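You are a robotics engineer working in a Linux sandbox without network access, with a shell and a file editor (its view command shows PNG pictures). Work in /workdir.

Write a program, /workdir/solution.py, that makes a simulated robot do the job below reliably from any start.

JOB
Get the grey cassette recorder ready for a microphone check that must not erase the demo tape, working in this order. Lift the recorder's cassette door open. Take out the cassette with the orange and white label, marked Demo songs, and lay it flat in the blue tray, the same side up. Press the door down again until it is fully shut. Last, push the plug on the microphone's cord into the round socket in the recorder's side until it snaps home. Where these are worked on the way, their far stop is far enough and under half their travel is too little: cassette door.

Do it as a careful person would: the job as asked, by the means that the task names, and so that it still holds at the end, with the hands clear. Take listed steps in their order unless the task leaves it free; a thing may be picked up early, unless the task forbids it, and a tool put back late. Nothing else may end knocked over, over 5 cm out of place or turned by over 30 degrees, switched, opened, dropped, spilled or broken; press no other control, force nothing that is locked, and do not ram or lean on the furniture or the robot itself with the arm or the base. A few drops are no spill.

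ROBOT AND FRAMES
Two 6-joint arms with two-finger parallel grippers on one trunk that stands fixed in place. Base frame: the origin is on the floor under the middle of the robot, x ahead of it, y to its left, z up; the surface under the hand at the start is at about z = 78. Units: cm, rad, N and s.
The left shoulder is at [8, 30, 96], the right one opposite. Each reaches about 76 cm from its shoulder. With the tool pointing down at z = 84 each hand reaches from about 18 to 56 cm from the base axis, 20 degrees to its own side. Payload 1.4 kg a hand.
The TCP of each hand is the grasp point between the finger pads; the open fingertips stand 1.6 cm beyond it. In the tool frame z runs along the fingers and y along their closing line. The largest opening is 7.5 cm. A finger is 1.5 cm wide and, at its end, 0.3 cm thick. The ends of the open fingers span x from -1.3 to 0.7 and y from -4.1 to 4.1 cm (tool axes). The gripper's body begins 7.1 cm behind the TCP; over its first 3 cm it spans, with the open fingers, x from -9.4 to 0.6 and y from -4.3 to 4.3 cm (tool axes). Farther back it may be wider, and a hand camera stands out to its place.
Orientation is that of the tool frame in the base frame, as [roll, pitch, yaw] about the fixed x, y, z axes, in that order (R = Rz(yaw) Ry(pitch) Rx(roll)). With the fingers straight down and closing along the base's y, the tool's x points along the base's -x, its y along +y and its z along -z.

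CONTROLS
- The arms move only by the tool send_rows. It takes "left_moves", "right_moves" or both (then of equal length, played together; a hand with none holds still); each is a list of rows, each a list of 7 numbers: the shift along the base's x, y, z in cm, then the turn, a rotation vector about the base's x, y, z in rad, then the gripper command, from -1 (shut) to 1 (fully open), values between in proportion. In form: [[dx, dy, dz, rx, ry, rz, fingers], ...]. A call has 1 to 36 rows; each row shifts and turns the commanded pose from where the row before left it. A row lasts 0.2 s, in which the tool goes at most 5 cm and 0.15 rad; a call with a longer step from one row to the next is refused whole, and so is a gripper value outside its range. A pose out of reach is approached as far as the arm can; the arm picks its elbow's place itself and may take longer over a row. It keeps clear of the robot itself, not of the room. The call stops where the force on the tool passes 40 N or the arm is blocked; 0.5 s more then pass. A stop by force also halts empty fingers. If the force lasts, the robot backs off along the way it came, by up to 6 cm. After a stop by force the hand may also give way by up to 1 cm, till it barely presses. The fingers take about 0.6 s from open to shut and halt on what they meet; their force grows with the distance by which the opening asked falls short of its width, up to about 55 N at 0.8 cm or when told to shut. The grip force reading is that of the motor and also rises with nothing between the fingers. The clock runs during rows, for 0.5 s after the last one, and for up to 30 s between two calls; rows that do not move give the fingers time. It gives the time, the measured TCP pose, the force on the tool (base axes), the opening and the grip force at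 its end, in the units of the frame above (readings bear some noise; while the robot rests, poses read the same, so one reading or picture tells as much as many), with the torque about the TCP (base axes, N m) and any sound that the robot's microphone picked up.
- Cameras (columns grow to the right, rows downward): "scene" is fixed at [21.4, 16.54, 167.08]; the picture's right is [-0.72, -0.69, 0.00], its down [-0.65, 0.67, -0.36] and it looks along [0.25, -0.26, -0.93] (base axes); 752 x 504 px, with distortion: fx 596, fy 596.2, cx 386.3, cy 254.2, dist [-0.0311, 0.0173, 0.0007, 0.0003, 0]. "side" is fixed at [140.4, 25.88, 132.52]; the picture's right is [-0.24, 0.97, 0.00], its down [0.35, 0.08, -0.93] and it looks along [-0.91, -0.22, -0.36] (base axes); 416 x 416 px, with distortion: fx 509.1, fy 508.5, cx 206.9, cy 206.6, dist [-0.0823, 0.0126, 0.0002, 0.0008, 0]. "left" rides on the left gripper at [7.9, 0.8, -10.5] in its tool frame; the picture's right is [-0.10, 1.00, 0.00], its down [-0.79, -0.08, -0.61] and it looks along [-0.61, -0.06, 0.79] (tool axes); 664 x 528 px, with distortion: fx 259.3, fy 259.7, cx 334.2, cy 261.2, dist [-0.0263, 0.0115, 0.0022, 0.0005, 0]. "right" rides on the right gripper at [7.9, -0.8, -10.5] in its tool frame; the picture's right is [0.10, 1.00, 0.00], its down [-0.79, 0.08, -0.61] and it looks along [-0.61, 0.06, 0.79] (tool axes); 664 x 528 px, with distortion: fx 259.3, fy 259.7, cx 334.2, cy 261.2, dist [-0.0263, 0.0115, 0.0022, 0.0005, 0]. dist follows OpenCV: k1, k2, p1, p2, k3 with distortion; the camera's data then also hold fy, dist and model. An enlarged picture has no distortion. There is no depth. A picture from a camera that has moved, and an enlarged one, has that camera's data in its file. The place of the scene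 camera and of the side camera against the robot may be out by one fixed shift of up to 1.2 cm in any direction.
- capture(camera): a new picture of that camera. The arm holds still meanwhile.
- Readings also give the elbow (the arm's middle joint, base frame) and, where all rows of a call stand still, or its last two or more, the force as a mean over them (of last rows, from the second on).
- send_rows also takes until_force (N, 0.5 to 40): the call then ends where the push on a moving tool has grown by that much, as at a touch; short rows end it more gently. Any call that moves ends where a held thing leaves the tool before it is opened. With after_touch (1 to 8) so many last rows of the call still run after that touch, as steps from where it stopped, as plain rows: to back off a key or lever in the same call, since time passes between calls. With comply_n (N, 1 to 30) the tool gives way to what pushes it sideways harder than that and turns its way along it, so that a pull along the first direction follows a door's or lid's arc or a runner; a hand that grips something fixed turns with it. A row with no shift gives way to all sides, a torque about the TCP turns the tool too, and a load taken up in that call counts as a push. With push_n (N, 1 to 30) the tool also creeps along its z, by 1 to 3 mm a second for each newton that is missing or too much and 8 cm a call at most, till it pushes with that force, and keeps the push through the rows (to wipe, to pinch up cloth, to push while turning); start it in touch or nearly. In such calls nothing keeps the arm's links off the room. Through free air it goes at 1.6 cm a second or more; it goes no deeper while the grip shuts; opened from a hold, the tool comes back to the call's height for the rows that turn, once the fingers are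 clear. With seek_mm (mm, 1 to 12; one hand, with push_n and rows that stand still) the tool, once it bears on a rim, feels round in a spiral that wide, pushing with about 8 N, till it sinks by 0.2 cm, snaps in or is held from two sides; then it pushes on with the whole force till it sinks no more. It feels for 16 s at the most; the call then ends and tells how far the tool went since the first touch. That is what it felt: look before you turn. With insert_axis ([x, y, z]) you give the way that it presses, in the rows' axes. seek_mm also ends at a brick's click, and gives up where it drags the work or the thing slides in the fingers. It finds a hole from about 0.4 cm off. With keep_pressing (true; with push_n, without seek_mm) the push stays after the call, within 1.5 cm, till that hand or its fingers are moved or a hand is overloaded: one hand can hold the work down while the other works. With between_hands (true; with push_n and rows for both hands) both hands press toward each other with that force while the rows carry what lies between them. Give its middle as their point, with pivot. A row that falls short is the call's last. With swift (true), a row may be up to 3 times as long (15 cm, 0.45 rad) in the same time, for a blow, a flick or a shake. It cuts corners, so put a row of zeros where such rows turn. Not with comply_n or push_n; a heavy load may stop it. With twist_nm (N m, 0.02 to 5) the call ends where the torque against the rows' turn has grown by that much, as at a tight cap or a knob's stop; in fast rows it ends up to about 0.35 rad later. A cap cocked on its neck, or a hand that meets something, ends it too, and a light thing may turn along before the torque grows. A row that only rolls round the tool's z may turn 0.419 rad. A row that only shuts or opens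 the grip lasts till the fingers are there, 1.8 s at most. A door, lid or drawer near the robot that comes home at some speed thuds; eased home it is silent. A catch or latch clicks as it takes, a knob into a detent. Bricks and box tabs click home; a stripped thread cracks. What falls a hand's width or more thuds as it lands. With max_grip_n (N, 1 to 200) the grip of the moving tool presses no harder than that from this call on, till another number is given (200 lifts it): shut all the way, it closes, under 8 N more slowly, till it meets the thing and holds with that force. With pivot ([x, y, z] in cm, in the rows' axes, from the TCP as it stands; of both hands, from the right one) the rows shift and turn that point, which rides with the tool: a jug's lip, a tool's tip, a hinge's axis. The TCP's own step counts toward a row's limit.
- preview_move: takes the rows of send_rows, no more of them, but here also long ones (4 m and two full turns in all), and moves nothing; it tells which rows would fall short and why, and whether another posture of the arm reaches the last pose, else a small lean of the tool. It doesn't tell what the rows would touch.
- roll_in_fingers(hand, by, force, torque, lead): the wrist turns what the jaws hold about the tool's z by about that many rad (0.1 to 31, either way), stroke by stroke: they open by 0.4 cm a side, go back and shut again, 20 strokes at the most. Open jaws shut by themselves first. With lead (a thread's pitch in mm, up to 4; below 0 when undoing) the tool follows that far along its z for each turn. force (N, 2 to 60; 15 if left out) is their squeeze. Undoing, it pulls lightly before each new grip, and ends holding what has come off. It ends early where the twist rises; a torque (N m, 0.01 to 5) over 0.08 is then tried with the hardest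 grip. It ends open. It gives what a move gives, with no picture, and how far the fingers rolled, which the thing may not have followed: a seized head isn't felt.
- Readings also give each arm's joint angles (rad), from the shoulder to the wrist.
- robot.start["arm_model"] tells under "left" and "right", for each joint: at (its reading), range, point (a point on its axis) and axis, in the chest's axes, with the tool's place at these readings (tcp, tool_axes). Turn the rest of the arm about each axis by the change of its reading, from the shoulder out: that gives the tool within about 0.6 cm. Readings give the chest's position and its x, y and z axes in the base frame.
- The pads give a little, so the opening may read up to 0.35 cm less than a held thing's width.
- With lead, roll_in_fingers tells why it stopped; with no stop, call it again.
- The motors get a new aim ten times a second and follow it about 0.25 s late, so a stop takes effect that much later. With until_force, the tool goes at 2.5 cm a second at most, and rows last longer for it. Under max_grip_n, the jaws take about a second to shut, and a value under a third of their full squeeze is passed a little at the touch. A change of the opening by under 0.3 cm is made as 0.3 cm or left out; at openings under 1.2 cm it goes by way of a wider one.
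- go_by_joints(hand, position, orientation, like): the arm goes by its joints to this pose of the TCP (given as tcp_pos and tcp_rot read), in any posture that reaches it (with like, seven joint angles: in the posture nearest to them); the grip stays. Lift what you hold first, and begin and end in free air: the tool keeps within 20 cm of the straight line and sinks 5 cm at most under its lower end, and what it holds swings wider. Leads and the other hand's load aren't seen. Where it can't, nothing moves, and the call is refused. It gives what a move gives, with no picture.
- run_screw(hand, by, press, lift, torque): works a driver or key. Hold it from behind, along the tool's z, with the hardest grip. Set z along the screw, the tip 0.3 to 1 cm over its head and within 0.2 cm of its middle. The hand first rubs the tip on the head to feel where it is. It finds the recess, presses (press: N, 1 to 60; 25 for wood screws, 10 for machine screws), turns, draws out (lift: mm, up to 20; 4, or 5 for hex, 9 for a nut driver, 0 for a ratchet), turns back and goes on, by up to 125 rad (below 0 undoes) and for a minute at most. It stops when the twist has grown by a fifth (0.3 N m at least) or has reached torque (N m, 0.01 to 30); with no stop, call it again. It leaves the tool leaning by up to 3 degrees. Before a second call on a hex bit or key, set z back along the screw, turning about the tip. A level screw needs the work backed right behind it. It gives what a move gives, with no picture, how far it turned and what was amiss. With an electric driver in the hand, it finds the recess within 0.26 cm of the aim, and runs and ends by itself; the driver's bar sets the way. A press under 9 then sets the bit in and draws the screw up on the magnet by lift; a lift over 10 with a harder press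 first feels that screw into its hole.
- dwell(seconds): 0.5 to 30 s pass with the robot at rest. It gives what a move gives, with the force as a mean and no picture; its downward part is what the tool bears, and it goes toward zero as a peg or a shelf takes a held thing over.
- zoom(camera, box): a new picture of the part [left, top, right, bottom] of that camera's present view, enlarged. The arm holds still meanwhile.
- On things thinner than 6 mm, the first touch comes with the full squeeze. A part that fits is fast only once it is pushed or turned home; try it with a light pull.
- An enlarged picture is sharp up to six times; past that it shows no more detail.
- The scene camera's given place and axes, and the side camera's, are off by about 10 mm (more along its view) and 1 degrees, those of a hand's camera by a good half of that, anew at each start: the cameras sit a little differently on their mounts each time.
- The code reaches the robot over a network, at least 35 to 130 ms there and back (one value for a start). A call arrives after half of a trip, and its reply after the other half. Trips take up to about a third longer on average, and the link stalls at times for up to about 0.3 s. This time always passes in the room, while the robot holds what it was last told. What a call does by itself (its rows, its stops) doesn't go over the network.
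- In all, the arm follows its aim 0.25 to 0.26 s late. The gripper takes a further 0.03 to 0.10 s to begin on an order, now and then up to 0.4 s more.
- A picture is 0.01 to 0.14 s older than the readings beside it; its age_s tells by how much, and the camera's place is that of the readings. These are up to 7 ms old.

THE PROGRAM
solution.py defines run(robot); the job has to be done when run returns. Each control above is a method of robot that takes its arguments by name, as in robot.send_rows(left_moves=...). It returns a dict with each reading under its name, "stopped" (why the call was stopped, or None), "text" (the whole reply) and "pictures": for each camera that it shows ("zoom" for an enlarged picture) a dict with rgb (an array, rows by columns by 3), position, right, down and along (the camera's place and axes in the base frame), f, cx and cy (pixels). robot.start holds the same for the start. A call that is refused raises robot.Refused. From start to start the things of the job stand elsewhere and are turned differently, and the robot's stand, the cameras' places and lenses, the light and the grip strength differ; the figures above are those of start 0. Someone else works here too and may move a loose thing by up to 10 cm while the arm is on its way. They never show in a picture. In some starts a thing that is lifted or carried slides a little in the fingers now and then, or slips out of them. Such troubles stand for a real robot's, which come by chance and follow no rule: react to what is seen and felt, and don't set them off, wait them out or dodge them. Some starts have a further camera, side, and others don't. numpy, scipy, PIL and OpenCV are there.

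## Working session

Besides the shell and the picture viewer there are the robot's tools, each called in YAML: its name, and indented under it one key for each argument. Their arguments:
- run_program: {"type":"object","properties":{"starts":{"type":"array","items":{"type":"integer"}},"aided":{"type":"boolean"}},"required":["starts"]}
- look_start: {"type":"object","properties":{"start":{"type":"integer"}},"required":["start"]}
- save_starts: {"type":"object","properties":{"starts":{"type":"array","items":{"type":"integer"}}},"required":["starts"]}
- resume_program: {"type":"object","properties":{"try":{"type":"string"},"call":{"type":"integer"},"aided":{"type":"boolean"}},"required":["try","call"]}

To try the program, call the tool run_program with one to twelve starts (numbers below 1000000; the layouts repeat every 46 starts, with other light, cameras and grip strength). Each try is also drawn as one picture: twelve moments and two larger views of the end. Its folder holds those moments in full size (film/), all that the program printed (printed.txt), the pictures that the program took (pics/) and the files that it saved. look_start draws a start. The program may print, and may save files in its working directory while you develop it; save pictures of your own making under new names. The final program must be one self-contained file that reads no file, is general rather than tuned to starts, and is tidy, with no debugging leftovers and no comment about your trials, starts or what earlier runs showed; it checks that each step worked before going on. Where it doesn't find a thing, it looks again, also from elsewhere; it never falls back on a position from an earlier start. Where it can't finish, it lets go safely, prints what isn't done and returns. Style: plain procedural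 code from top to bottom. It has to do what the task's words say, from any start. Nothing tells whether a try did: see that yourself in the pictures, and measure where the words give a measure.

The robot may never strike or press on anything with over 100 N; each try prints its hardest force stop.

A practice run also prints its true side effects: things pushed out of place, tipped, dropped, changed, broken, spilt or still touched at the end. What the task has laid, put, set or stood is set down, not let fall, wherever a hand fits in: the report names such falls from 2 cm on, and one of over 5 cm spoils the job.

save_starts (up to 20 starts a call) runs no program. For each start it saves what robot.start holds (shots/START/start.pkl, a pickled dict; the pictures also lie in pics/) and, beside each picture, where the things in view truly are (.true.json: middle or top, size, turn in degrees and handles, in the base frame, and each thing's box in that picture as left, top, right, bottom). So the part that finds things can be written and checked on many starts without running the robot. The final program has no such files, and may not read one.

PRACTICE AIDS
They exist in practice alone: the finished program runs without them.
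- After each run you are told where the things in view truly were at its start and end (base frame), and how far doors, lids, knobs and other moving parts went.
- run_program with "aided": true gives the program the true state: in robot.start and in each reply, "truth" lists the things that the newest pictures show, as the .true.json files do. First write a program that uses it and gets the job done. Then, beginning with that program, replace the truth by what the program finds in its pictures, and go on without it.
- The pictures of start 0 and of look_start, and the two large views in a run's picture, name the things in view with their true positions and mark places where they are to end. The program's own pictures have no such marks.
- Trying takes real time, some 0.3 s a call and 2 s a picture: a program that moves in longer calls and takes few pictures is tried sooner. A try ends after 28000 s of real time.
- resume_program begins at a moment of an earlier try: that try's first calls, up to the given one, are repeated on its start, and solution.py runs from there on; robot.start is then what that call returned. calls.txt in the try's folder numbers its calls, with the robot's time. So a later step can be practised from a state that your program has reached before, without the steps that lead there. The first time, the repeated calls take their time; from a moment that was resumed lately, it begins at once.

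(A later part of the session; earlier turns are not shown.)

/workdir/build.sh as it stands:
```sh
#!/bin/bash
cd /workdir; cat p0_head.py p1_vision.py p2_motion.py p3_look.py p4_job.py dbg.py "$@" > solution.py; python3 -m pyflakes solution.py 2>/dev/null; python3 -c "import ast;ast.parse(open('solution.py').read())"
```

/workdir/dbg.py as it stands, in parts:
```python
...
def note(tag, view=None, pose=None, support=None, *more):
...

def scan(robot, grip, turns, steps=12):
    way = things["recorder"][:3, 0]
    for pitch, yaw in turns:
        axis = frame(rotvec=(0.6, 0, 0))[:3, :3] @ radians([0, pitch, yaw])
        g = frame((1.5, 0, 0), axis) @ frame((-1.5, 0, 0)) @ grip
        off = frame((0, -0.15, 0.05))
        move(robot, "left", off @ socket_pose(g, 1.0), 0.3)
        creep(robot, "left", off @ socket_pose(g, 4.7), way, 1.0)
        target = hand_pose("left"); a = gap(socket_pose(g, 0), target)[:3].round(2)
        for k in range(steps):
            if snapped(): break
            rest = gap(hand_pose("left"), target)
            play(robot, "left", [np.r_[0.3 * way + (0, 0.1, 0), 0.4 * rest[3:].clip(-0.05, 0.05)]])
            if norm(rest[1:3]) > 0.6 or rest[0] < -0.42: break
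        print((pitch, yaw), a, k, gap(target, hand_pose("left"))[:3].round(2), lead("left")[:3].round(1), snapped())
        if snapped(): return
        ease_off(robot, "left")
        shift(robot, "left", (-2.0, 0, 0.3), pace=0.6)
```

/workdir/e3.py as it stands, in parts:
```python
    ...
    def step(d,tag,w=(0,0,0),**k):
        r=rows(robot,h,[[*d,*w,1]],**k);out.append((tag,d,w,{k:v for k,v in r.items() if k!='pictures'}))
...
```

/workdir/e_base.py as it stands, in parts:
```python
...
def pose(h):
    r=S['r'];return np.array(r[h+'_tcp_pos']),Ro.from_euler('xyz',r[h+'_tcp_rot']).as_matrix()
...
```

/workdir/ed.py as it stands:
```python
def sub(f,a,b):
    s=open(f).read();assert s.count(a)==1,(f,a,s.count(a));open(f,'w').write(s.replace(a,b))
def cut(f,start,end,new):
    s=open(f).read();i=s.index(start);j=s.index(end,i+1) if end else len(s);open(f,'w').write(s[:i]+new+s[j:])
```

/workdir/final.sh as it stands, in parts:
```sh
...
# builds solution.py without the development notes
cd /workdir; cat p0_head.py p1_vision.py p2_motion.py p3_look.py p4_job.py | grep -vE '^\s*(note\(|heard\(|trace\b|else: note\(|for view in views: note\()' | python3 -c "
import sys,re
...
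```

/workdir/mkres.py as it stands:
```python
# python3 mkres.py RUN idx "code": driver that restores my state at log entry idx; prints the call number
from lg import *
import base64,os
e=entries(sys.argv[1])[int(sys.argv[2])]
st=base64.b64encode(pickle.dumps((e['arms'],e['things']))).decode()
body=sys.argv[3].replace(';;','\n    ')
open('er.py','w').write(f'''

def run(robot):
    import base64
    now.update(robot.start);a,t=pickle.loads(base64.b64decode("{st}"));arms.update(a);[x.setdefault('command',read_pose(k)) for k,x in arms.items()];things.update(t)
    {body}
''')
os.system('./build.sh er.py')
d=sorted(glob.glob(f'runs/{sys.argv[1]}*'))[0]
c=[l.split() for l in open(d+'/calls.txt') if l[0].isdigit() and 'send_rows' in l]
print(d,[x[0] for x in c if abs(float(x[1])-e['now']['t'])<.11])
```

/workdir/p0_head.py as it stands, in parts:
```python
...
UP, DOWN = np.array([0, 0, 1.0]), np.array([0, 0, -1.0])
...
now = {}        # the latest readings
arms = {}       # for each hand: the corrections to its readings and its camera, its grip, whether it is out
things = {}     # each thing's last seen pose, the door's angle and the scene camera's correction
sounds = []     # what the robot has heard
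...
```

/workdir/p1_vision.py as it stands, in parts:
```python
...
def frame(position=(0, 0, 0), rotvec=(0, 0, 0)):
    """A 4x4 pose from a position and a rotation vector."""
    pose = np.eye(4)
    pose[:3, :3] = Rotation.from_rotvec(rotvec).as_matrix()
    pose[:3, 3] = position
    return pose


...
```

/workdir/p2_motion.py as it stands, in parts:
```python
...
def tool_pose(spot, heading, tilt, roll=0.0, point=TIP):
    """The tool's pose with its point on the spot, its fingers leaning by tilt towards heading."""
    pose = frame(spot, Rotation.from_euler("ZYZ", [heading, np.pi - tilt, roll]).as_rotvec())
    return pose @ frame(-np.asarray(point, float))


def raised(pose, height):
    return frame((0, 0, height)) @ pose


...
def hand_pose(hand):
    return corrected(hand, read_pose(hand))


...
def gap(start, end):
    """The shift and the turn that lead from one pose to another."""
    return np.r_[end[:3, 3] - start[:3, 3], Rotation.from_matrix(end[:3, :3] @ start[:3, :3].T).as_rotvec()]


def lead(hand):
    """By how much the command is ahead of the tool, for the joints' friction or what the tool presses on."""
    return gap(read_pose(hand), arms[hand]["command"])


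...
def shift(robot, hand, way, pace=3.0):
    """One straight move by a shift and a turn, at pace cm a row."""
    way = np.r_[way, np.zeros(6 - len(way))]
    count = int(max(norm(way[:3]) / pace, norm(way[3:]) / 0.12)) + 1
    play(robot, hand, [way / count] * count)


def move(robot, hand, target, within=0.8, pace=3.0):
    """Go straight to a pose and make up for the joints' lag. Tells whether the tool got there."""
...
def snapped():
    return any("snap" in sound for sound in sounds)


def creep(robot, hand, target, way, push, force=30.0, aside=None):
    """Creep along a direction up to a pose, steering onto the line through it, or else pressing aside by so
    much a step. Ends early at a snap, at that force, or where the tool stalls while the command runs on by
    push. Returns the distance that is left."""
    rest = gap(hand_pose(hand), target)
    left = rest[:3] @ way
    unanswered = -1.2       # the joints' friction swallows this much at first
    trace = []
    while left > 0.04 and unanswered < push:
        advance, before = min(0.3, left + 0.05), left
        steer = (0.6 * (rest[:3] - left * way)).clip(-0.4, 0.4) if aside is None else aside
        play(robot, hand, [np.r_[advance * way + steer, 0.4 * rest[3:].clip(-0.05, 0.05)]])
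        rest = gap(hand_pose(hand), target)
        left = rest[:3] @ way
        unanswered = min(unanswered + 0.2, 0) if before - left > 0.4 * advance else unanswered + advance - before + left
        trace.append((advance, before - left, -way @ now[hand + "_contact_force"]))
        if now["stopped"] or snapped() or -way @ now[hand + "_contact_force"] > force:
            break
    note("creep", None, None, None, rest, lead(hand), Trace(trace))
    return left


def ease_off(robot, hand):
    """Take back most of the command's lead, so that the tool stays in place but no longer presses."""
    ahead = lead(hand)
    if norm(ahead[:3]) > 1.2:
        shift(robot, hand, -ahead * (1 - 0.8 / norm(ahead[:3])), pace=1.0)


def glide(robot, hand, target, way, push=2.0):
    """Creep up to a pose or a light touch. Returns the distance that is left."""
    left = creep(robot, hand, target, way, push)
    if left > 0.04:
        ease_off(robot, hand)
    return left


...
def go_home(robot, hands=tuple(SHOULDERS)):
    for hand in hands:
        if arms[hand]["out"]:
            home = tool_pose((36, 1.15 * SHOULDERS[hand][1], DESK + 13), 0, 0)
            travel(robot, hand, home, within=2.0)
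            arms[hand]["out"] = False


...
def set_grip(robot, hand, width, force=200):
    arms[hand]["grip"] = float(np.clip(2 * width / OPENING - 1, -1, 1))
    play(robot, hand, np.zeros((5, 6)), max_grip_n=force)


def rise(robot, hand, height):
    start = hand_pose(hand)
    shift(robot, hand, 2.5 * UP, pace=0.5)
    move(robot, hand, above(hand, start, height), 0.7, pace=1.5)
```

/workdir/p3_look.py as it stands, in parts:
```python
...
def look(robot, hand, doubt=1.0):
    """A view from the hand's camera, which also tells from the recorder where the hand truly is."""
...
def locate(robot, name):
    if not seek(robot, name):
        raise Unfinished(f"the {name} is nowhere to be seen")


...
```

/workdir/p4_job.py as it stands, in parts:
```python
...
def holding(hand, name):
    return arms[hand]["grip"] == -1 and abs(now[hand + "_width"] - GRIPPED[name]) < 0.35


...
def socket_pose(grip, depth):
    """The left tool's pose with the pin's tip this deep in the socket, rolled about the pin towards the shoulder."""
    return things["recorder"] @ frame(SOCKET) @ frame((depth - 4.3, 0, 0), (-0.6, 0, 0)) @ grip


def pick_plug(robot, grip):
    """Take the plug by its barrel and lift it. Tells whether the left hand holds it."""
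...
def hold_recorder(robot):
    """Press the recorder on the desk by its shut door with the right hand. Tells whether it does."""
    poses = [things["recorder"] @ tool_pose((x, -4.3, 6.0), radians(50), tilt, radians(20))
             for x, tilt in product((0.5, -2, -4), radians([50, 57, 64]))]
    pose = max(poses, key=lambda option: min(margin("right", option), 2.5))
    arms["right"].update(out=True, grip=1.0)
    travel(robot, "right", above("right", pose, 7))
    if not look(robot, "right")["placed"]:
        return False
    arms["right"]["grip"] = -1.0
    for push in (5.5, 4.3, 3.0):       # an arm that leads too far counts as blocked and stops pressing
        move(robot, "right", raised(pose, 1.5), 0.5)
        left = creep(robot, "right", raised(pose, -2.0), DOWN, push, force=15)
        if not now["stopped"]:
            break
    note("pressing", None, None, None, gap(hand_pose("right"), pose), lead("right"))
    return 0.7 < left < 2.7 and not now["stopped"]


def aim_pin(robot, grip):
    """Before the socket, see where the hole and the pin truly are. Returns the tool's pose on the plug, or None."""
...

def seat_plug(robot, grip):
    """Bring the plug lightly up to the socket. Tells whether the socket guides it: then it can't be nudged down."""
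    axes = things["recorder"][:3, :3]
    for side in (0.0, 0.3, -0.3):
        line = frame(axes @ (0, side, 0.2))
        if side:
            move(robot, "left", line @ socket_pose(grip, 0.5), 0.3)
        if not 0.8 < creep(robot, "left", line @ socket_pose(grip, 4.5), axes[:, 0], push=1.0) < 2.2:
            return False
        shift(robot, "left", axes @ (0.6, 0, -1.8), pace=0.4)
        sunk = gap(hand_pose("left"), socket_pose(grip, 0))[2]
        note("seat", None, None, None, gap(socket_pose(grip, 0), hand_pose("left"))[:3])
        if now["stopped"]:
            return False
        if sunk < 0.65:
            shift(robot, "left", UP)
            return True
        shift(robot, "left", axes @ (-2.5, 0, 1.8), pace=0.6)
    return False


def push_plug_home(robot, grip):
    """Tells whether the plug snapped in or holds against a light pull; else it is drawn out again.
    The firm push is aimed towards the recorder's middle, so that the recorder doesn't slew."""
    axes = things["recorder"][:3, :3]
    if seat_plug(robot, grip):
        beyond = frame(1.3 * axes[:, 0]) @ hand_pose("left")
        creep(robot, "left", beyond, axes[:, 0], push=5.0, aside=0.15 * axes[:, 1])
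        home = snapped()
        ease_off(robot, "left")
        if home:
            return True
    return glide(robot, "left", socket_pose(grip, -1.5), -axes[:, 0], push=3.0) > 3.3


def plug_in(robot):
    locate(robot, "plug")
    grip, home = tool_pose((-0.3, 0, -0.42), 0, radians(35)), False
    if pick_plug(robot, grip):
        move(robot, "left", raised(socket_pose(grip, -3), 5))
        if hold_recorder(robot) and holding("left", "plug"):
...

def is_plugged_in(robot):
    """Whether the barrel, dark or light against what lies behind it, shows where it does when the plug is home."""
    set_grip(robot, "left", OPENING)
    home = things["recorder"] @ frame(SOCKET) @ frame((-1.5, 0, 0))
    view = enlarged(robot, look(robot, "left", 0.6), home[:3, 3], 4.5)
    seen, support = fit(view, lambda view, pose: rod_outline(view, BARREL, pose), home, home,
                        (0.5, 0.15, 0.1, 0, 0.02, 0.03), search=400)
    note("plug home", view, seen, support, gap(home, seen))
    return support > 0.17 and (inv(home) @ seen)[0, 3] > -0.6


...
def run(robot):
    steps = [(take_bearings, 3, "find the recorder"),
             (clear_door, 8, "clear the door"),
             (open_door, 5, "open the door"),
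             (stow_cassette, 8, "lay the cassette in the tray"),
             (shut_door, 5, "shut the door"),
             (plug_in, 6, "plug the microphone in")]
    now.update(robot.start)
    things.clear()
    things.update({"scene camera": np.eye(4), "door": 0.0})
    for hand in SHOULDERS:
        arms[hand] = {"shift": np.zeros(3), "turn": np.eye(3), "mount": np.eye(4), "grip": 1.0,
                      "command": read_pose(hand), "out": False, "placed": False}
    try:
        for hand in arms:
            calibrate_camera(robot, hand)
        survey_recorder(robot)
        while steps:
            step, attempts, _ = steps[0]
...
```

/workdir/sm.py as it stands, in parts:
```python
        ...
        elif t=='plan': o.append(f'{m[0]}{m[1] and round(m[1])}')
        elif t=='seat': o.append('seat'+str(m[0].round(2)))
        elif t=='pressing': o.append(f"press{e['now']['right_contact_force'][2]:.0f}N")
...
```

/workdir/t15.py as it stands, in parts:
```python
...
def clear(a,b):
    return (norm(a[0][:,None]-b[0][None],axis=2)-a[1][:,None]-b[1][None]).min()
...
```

resume_program:
  try: "031_start20"
  call: 493

```text
start 20: the program ran to its end; ended at 535 s after 50 calls; force stops 0; side effects: mic plug is still touched; recorder lid is still touched; picture: runs/047_start20/film.png
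truly, at the start (base frame, cm): cassette door middle [69.0, 2.6, 83.8], turned to -0.0 degrees (shut 0.0, open 100.0); cassette tape middle [69.8, 2.8, 84.5], turned -9.0 degrees; blue battery tray middle [56.8, -17.1, 78.7], turned 48.0 degrees; microphone plug middle [52.2, 5.1, 78.6], turned -100.0 degrees; recorder microphone socket middle [61.5, 2.0, 80.4], turned -90.0 degrees; microphone cord middle [50.6, 24.4, 79.0]; microphone middle [63.6, 47.8, 79.9], turned 145.0 degrees; recorder record button middle [63.9, -5.6, 83.2], slid to -0.0 (shut 0.0, open 0.3); recorder play button middle [67.3, -5.6, 83.2], slid to -0.0 (shut 0.0, open 0.3); tempo weight middle [75.4, 41.7, 92.2], slid to 4.0 (shut 0.0, open 8.5); usb stick middle [75.6, -37.5, 78.4], turned 90.0 degrees; recorder mains cord middle [75.9, 19.1, 81.5]; usb stick middle [75.6, -41.0, 78.4], turned 90.0 degrees; metronome pendulum middle [75.3, 44.8, 82.1], turned to 16.8 degrees (shut -36.0, open 36.0); cassette recorder middle [69.0, 5.0, 80.5], turned 0.0 degrees; recorder rewind button middle [70.7, -5.6, 83.2], slid to -0.0 (shut 0.0, open 0.3)
truly, at the end (base frame, cm): cassette door middle [69.0, 2.6, 83.8], turned to -0.0 degrees (shut 0.0, open 100.0); cassette tape middle [56.9, -16.8, 78.8], turned 46.0 degrees; blue battery tray middle [56.5, -17.1, 78.7], turned 48.0 degrees; microphone plug middle [59.5, 2.1, 80.4], turned -90.0 degrees; recorder microphone socket middle [61.5, 2.1, 80.4], turned -90.0 degrees; recorder record button middle [63.9, -5.5, 83.2], slid to -0.0 (shut 0.0, open 0.3); recorder play button middle [67.3, -5.5, 83.2], slid to -0.0 (shut 0.0, open 0.3); cassette recorder middle [69.0, 5.1, 80.5], turned 0.0 degrees; recorder rewind button middle [70.7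, -5.5, 83.2], slid to -0.0 (shut 0.0, open 0.3); recorder volume knob middle [74.2, -3.0, 83.7], turned to 135.0 degrees (shut 0.0, open 270.0); recorder stop button middle [74.1, -5.6, 83.2], slid to -0.0 (shut 0.0, open 0.3); microphone cord middle [56.4, 20.1, 78.8]; recorder mains cord middle [76.0, 19.2, 81.5]; recorder mains plug middle [85.0, 15.0, 79.4], turned -180.0 degrees; rechargeable battery middle [79.0, -25.0, 78.7], turned -180.0 degrees; rechargeable battery middle [79.0, -28.0, 78.7], turned -180.0 degrees
truly, parts that move: cassette door turns from 0 (shut) to 100 (open) degrees: -0 at the start, -0 to -0 on the way, -0 at the end; recorder record button slides from 0 (shut) to 3 (open) mm: -0 at the start, -0 to -0 on the way, -0 at the end; recorder play button slides from 0 (shut) to 3 (open) mm: -0 at the start, -0 to -0 on the way, -0 at the end; tempo weight slides from 0 (shut) to 85 (open) mm: 40 at the start, 40 to 40 on the way, 40 at the end; metronome pendulum turns from -36 (shut) to 36 (open) degrees: 16.8 at the start, 16.8 to 16.8 on the way, 16.8 at the end; recorder rewind button slides from 0 (shut) to 3 (open) mm: -0 at the start, -0 to -0 on the way, -0 at the end; recorder volume knob turns from 0 (shut) to 270 (open) degrees: 135 at the start, 135 to 135 on the way, 135 at the end; recorder stop button slides from 0 (shut) to 3 (open) mm: -0 at the start, -0 to -0 on the way, -0 at the end
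[ 0.59  0.69 -0.42] 0.00,-0.05,0.00 1.1,0.7,6.7 | 0.02,-0.09,-0.01 5.4,2.1,5.3 [-3.62 -2.17 -6.23 -0.08  0.19 -0.02]
(0, 0) [ 2.87 -0.17  0.05] 11 [ 0.32  0.09 -0.05] [ 4.5  1.2 -0.4] False
(-1.5, 0) [ 2.85 -0.13  0.  ] 10 [0.39 0.1  0.05] [ 4.1  0.7 -0.1] True
```

```bash
cd /workdir && python3 lg.py 031_start18 74:84 | cut -c1-170
```

```text
74 t320.5 creep  [-0.19 -0.13 -1.6 ] [-0.8  0.9 -0. ] [-2.49 -2.54 -6.65] [-7.2  9.2 -0.8] hold_recorder/plug_in  
75 t320.5 pressing  [-0.19 -0.13  0.4 ] [-0.8  0.9 -0. ] [-2.49 -2.54 -6.65] [-7.2  9.2 -0.8]  
76 t321.3 look left [59.33 17.6  78.35] y-0.2 0.57 [-0.06 -0.36 -0.25] [-0.6  0.3  0. ]  
77 t324.7 socket left [59.27 17.33 77.96] y-0.1 0.41 [ 0.04  0.17 -0.04] [ 0. -0.  0.]  
78 t324.7 pin left [44.91 14.31 80.21] y-0.1 0.35 [-0.01 -0.    0.  ] [-0.  -0.2  0.1]  
79 t336.5 creep  [-0.1   0.02 -0.03] [0. 0. 0.] [ 0.2  -0.07 -0.31] [ 0.   0.2 -0.3] glide/push_plug_home  
80 t339.8 creep  [-0.04  0.02  0.02] [-0.1 -0.2 -0.2] [ 0.15 -0.08 -0.26] [-0.   0.1 -0.4] push_plug_home/plug_in  
81 t350.6 TEXT  heard: snap ['heard']  
82 t350.6 creep  [ 1.79 -0.19  0.39] [ 1.1 -1.4  1.1] [ 3.69  1.67 -0.67] [ 4.8 -6.9  5.7] push_plug_home/plug_in  
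83 t368.5 look left [59.31 17.25 78.12] y-0.2 0.59 [-0.08 -0.07 -0.11] [-0.1  0.   0.1]  
```

```bash
cd /workdir && sed -i 's/off = frame((0, -0.15, 0.05))\n        move(robot, "left", off @ socket_pose(g, 1.0)/XX/' dbg.py && sed -i 's/^def scan(robot, grip, turns, steps=12):/def scan(robot, grip, turns, steps=12, dy=-0.15):/; s/        off = frame((0, -0.15, 0.05))/        off = frame((0, dy, 0.05))/' dbg.py && python3 mkres.py 031_start18 79 "grip=inv(things['recorder']@frame(SOCKET)@frame((1.2-4.3,0,0),(-0.6,0,0)))@hand_pose('left');;preload(robot,2);;scan(robot,grip,[(-15,0),(-13,0),(-11,0),(-9,0),(-7,0),(-5,0)],11,0.0)"
```

```text
runs/031_start18 ['329']
```

resume_program:
  try: "031_start18"
  call: 329

```text
start 18: the program ran to its end; ended at 459 s after 139 calls; force stops 0; side effects: mic plug is still touched; recorder lid is still touched; picture: runs/048_start18/film.png
truly, at the start (base frame, cm): cassette door middle [59.0, 12.6, 83.8], turned to -0.0 degrees (shut 0.0, open 100.0); cassette tape middle [59.2, 12.0, 84.5], turned 92.0 degrees; blue battery tray middle [51.5, -16.4, 78.7], turned -110.0 degrees; microphone plug middle [42.2, 15.1, 78.6], turned -100.0 degrees; recorder microphone socket middle [51.5, 12.0, 80.4], turned -90.0 degrees; microphone cord middle [40.6, 34.4, 79.0]; cassette recorder middle [59.0, 15.0, 80.5], turned 0.0 degrees; recorder mains cord middle [65.9, 29.1, 81.5]; usb stick middle [65.6, -31.0, 78.4], turned 90.0 degrees; usb stick middle [65.6, -27.5, 78.4], turned 90.0 degrees; recorder record button middle [53.9, 4.4, 83.2], slid to -0.0 (shut 0.0, open 0.3); recorder play button middle [57.3, 4.4, 83.2], slid to -0.0 (shut 0.0, open 0.3); rechargeable battery middle [69.0,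 -22.0, 78.7], turned -180.0 degrees; rechargeable battery middle [69.0, -18.0, 78.7], turned -180.0 degrees; recorder rewind button middle [60.7, 4.4, 83.2], slid to -0.0 (shut 0.0, open 0.3); recorder volume knob middle [64.2, 7.0, 83.7], turned to 135.0 degrees (shut 0.0, open 270.0)
truly, at the end (base frame, cm): cassette door middle [60.1, 12.3, 83.8], turned to -0.0 degrees (shut 0.0, open 100.0); cassette tape middle [51.5, -16.6, 78.8], turned -113.0 degrees; blue battery tray middle [51.6, -16.5, 78.7], turned -111.0 degrees; microphone plug middle [49.5, 12.5, 79.2], turned -92.0 degrees; recorder microphone socket middle [52.6, 11.4, 80.4], turned -87.0 degrees; recorder play button middle [58.7, 4.1, 83.2], slid to -0.0 (shut 0.0, open 0.3); recorder rewind button middle [62.1, 4.2, 83.2], slid to -0.0 (shut 0.0, open 0.3); cassette recorder middle [59.9, 14.8, 80.5], turned 3.0 degrees; recorder volume knob middle [65.5, 7.0, 83.7], turned to 135.0 degrees (shut 0.0, open 270.0); recorder record button middle [55.3, 3.9, 83.2], slid to -0.0 (shut 0.0, open 0.3); recorder stop button middle [65.5, 4.4, 83.2], slid to -0.0 (shut 0.0, open 0.3); microphone cord middle [46.3, 30.0, 78.5]; recorder mains cord middle [66.1, 29.1, 81.5]; recorder mains plug middle [75.0, 25.0, 79.4], turned -180.0 degrees; rechargeable battery middle [69.0, -15.0, 78.7], turned -180.0 degrees; cassette tape middle [84.5, -4.3, 78.4], turned -84.0 degrees
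truly, parts that move: cassette door turns from 0 (shut) to 100 (open) degrees: -0 at the start, -0 to 98.4 on the way, -0 at the end; recorder record button slides from 0 (shut) to 3 (open) mm: -0 at the start, -0 to -0 on the way, -0 at the end; recorder play button slides from 0 (shut) to 3 (open) mm: -0 at the start, -0 to -0 on the way, -0 at the end; recorder rewind button slides from 0 (shut) to 3 (open) mm: -0 at the start, -0 to -0 on the way, -0 at the end; recorder volume knob turns from 0 (shut) to 270 (open) degrees: 135 at the start, 135 to 135 on the way, 135 at the end; tempo weight slides from 0 (shut) to 85 (open) mm: 40 at the start, 40 to 40 on the way, 40 at the end; recorder stop button slides from 0 (shut) to 3 (open) mm: -0 at the start, -0 to -0 on the way, -0 at the end; metronome catch slides from 0 (shut) to 16 (open) mm: 15.9 at the start, 15.9 to 15.9 on the way, 15.9 at the end
[ 0.55  0.65 -0.53] 0.08,0.05,0.04 4.7,3.3,6.2 | -0.12,-0.12,0.05 2.8,2.5,5.8 [-2.75 -2.79 -6.42 -0.13  0.17 -0.01]
(-15, 0) [ 2.3  -0.13  0.06] 7 [ 1.22 -0.34 -0.15] [ 2.7  1.4 -0.4] False
(-13, 0) [ 3.61 -0.06 -0.37] 8 [ 0.28 -0.07 -0.72] [3.6 1.  1.4] False
(-11, 0) [ 3.68 -0.01 -0.35] 7 [ 0.26 -0.09 -0.7 ] [3.4 0.8 1.4] False
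(-9, 0) [ 3.7  -0.02 -0.27] 4 [ 0.26 -0.05 -0.75] [2.6 0.5 1.3] False
(-7, 0) [ 3.74 -0.06 -0.3 ] 5 [ 0.26  0.12 -0.83] [2.9 0.5 1.4] False
(-5, 0) [ 3.77 -0.07 -0.26] 5 [ 0.29  0.08 -0.94] [2.9 0.6 1.4] False
```

```bash
cd /workdir && python3 - <<'E'
from ed import *
cut('p4_job.py','def seat_plug','def is_plugged_in','''def seat_plug(robot, grip):
    """Bring the plug lightly up to the socket. Tells whether the socket guides it: then it can't be nudged down."""
    axes = things["recorder"][:3, :3]
    for side, up in ((0, 0.05), (-0.3, 0.05), (0.3, 0.05), (0, 0.35), (0, -0.25)):
        line = frame(axes @ (0, side, up))
        move(robot, "left", line @ socket_pose(grip, -0.5), 0.3, pace=1.0)
        left = creep(robot, "left", line @ socket_pose(grip, 4.5), axes[:, 0], push=1.0)
        if snapped() or not 0.8 < left < 2.2:
            return False
        before = hand_pose("left")
        shift(robot, "left", axes @ (0.6, 0, -1.8), pace=0.4)
        note("seat", None, None, None, gap(socket_pose(grip, 0), before)[:3], gap(before, hand_pose("left"))[2])
        if snapped() or now["stopped"]:
            return False
        if gap(before, hand_pose("left"))[2] > -0.45:
            shift(robot, "left", 1.4 * UP, pace=0.5)
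            return True
        shift(robot, "left", axes @ (-2.5, 0, 1.8), pace=0.6)
    return False


def push_plug_home(robot, grip):
    """Tells whether the plug snapped in or holds against a light pull; else it is drawn out again.
    The firm push is aimed towards the recorder's middle, so that the recorder doesn't slew."""
    axes = things["recorder"][:3, :3]
    sounds.clear()
    if seat_plug(robot, grip) and not snapped():
        beyond = frame(0.9 * axes[:, 0]) @ hand_pose("left")
        creep(robot, "left", beyond, axes[:, 0], push=3.0, aside=0.1 * axes[:, 1])
    ease_off(robot, "left")
    return snapped() or glide(robot, "left", socket_pose(grip, -1.5), -axes[:, 0]) > 3.3 or snapped()


def insert_plug(robot, grip):
    """Aim and push, with the pin raised by a few degrees: the soft wrist lets it dip under the push."""
    for raise_by in radians([3, 6, 0]):
        look(robot, "left", 0.6)
        aimed = aim_pin(robot, grip) if holding("left", "plug") else None
        if aimed is None:
            break
        if push_plug_home(robot, frame((2.4, 0, 0), (0, -raise_by, 0)) @ frame((-2.4, 0, 0)) @ aimed):
            return True
        move(robot, "left", raised(socket_pose(grip, -3), 5))
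    return False


def plug_in(robot):
    locate(robot, "plug")
    grip, home = tool_pose((-0.3, 0, -0.42), 0, radians(35)), False
    if pick_plug(robot, grip):
        move(robot, "left", raised(socket_pose(grip, -3), 5))
        home = hold_recorder(robot) and insert_plug(robot, grip)
        ease_off(robot, "right")
        rise(robot, "right", 6)
        go_home(robot, ["right"])
        if not home and holding("left", "plug"):
            move(robot, "left", raised(things["plug"] @ grip, 2.5), 0.4, pace=1.5)
            glide(robot, "left", things["plug"] @ grip, DOWN, push=3.0)
    things.pop("plug", None)
    if arms["left"]["grip"] < 0.5:
        set_grip(robot, "left", 4.0)
        rise(robot, "left", 7)
    return home and is_plugged_in(robot)


''')
sub('p4_job.py','''        if not now["stopped"]:
            break
    note("pressing", None, None, None, gap(hand_pose("right"), pose), lead("right"))
    return 0.7 < left < 2.7 and not now["stopped"]
''','''        if not now["stopped"]:
            shift(robot, "right", -0.7 * pose[:3, 2], pace=0.3)     # the fingertips now also pull against the push
            note("pressing", None, None, None, gap(hand_pose("right"), pose), lead("right"))
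            return 0.7 < left < 2.7 and not now["stopped"]
    return False
''')
sub('p2_motion.py','''    """Creep along a direction up to a pose, steering onto the line through it, or else pressing aside by so
    much a step. Ends early at a snap, at that force, or where the tool stalls while the command runs on by
    push. Returns the distance that is left."""
''','''    """Creep along a direction up to a pose, steering onto the line through it, or else pressing aside by so
    much a step while the tool keeps to that line. Ends early at a snap, at that force, or where the tool
    stalls while the command runs on by push. Returns the distance that is left."""
''')
sub('p2_motion.py','''        if now["stopped"] or snapped() or -way @ now[hand + "_contact_force"] > force:
            break
''','''        strayed = aside is not None and norm(rest[:3] - left * way) > 0.6
        if now["stopped"] or "snap" in sounds[-1] or strayed or -way @ now[hand + "_contact_force"] > force:
            break
''')
sub('p4_job.py','''    things.clear()
''','''    things.clear()
    sounds.clear()
''')
sub('sm.py',"o.append('seat'+str(m[0].round(2)))","o.append('seat'+str(m[0].round(2))+f'{m[-1]:.1f}')")
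E
python3 mkres.py 031_start20 97 "print(plug_in(robot) or (survey_recorder(robot), plug_in(robot)))"
```

```text
runs/031_start20 ['299']
```

resume_program:
  try: "031_start20"
  call: 299

```text
start 20: the program ran to its end; ended at 433 s after 139 calls; force stops 0; side effects: none; picture: runs/049_start20/film.png
truly, at the start (base frame, cm): cassette door middle [69.0, 2.6, 83.8], turned to -0.0 degrees (shut 0.0, open 100.0); cassette tape middle [69.8, 2.8, 84.5], turned -9.0 degrees; blue battery tray middle [56.8, -17.1, 78.7], turned 48.0 degrees; microphone plug middle [52.2, 5.1, 78.6], turned -100.0 degrees; recorder microphone socket middle [61.5, 2.0, 80.4], turned -90.0 degrees; microphone cord middle [50.6, 24.4, 79.0]; microphone middle [63.6, 47.8, 79.9], turned 145.0 degrees; recorder record button middle [63.9, -5.6, 83.2], slid to -0.0 (shut 0.0, open 0.3); recorder play button middle [67.3, -5.6, 83.2], slid to -0.0 (shut 0.0, open 0.3); tempo weight middle [75.4, 41.7, 92.2], slid to 4.0 (shut 0.0, open 8.5); usb stick middle [75.6, -37.5, 78.4], turned 90.0 degrees; recorder mains cord middle [75.9, 19.1, 81.5]; usb stick middle [75.6, -41.0, 78.4], turned 90.0 degrees; metronome pendulum middle [75.3, 44.8, 82.1], turned to 16.8 degrees (shut -36.0, open 36.0); cassette recorder middle [69.0, 5.0, 80.5], turned 0.0 degrees; recorder rewind button middle [70.7, -5.6, 83.2], slid to -0.0 (shut 0.0, open 0.3)
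truly, at the end (base frame, cm): cassette door middle [69.3, 2.6, 83.8], turned to -0.0 degrees (shut 0.0, open 100.0); cassette tape middle [56.9, -16.8, 78.8], turned 46.0 degrees; blue battery tray middle [56.5, -17.1, 78.7], turned 48.0 degrees; microphone plug middle [59.8, 1.9, 80.4], turned -90.0 degrees; recorder microphone socket middle [61.8, 1.9, 80.4], turned -90.0 degrees; recorder record button middle [64.2, -5.6, 83.2], slid to -0.0 (shut 0.0, open 0.3); cassette recorder middle [69.2, 5.0, 80.5], turned 0.0 degrees; recorder play button middle [67.6, -5.6, 83.2], slid to -0.0 (shut 0.0, open 0.3); recorder rewind button middle [71.0, -5.6, 83.2], slid to -0.0 (shut 0.0, open 0.3); recorder volume knob middle [74.5, -3.0, 83.7], turned to 135.0 degrees (shut 0.0, open 270.0); microphone cord middle [56.5, 19.9, 78.7]; recorder stop button middle [74.4, -5.6, 83.2], slid to -0.0 (shut 0.0, open 0.3); recorder mains cord middle [76.0, 19.2, 81.5]; recorder mains plug middle [85.0, 15.0, 79.4], turned -180.0 degrees; rechargeable battery middle [79.0, -25.0, 78.7], turned -180.0 degrees; usb stick middle [75.6, -37.5, 78.4], turned 90.0 degrees
truly, parts that move: cassette door turns from 0 (shut) to 100 (open) degrees: -0 at the start, -0 to -0 on the way, -0 at the end; recorder record button slides from 0 (shut) to 3 (open) mm: -0 at the start, -0 to -0 on the way, -0 at the end; recorder play button slides from 0 (shut) to 3 (open) mm: -0 at the start, -0 to -0 on the way, -0 at the end; tempo weight slides from 0 (shut) to 85 (open) mm: 40 at the start, 40 to 40 on the way, 40 at the end; metronome pendulum turns from -36 (shut) to 36 (open) degrees: 16.8 at the start, 16.8 to 16.8 on the way, 16.8 at the end; recorder rewind button slides from 0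 (shut) to 3 (open) mm: -0 at the start, -0 to -0 on the way, -0 at the end; recorder volume knob turns from 0 (shut) to 270 (open) degrees: 135 at the start, 135 to 135 on the way, 135 at the end; recorder stop button slides from 0 (shut) to 3 (open) mm: -0 at the start, -0 to -0 on the way, -0 at the end
True
```

```bash
cd /workdir && python3 sm.py 049; python3 lg.py 049_start20 -t | grep -E "push_plug_home/| pin " | cut -c1-300
```

```text
049_start20 6:stopped in row 1 (right hand): the arm was blocked (hand on  press5N seat[ 3.46 -0.   -0.07]-0.1 15:snap[-22   9  13] True
12 t390.1 pin left [53.51  4.25 80.37] y-2.2 0.38 [-0.02 -0.02  0.  ] [ 0.   0.9 -1.3]  
16 t414.5 creep  [ 0.19 -0.24  0.  ] [ 0.5 -0.9  1.1] [ 4.09  1.1  -0.37] [ 1.8 -9.3  5.3] push_plug_home/insert_plug 13/14 6/17 3/19 1/15 4/9 1/15 3/13 1/16 1/13 38/22  
```

```bash
cd /workdir && python3 - <<'E'
from ed import *
sub('p4_job.py','socket_pose(grip, 4.5), axes[:, 0], push=1.0)\n        if snapped() or not 0.8 < left < 2.2:','socket_pose(grip, 4.8), axes[:, 0], push=1.0)\n        if snapped() or not 0.9 < left < 2.5:')
sub('p4_job.py','(5.5, 4.3, 3.0)','(5.0, 4.0, 3.0)')
E
./build.sh
```

```text
(no output)
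```

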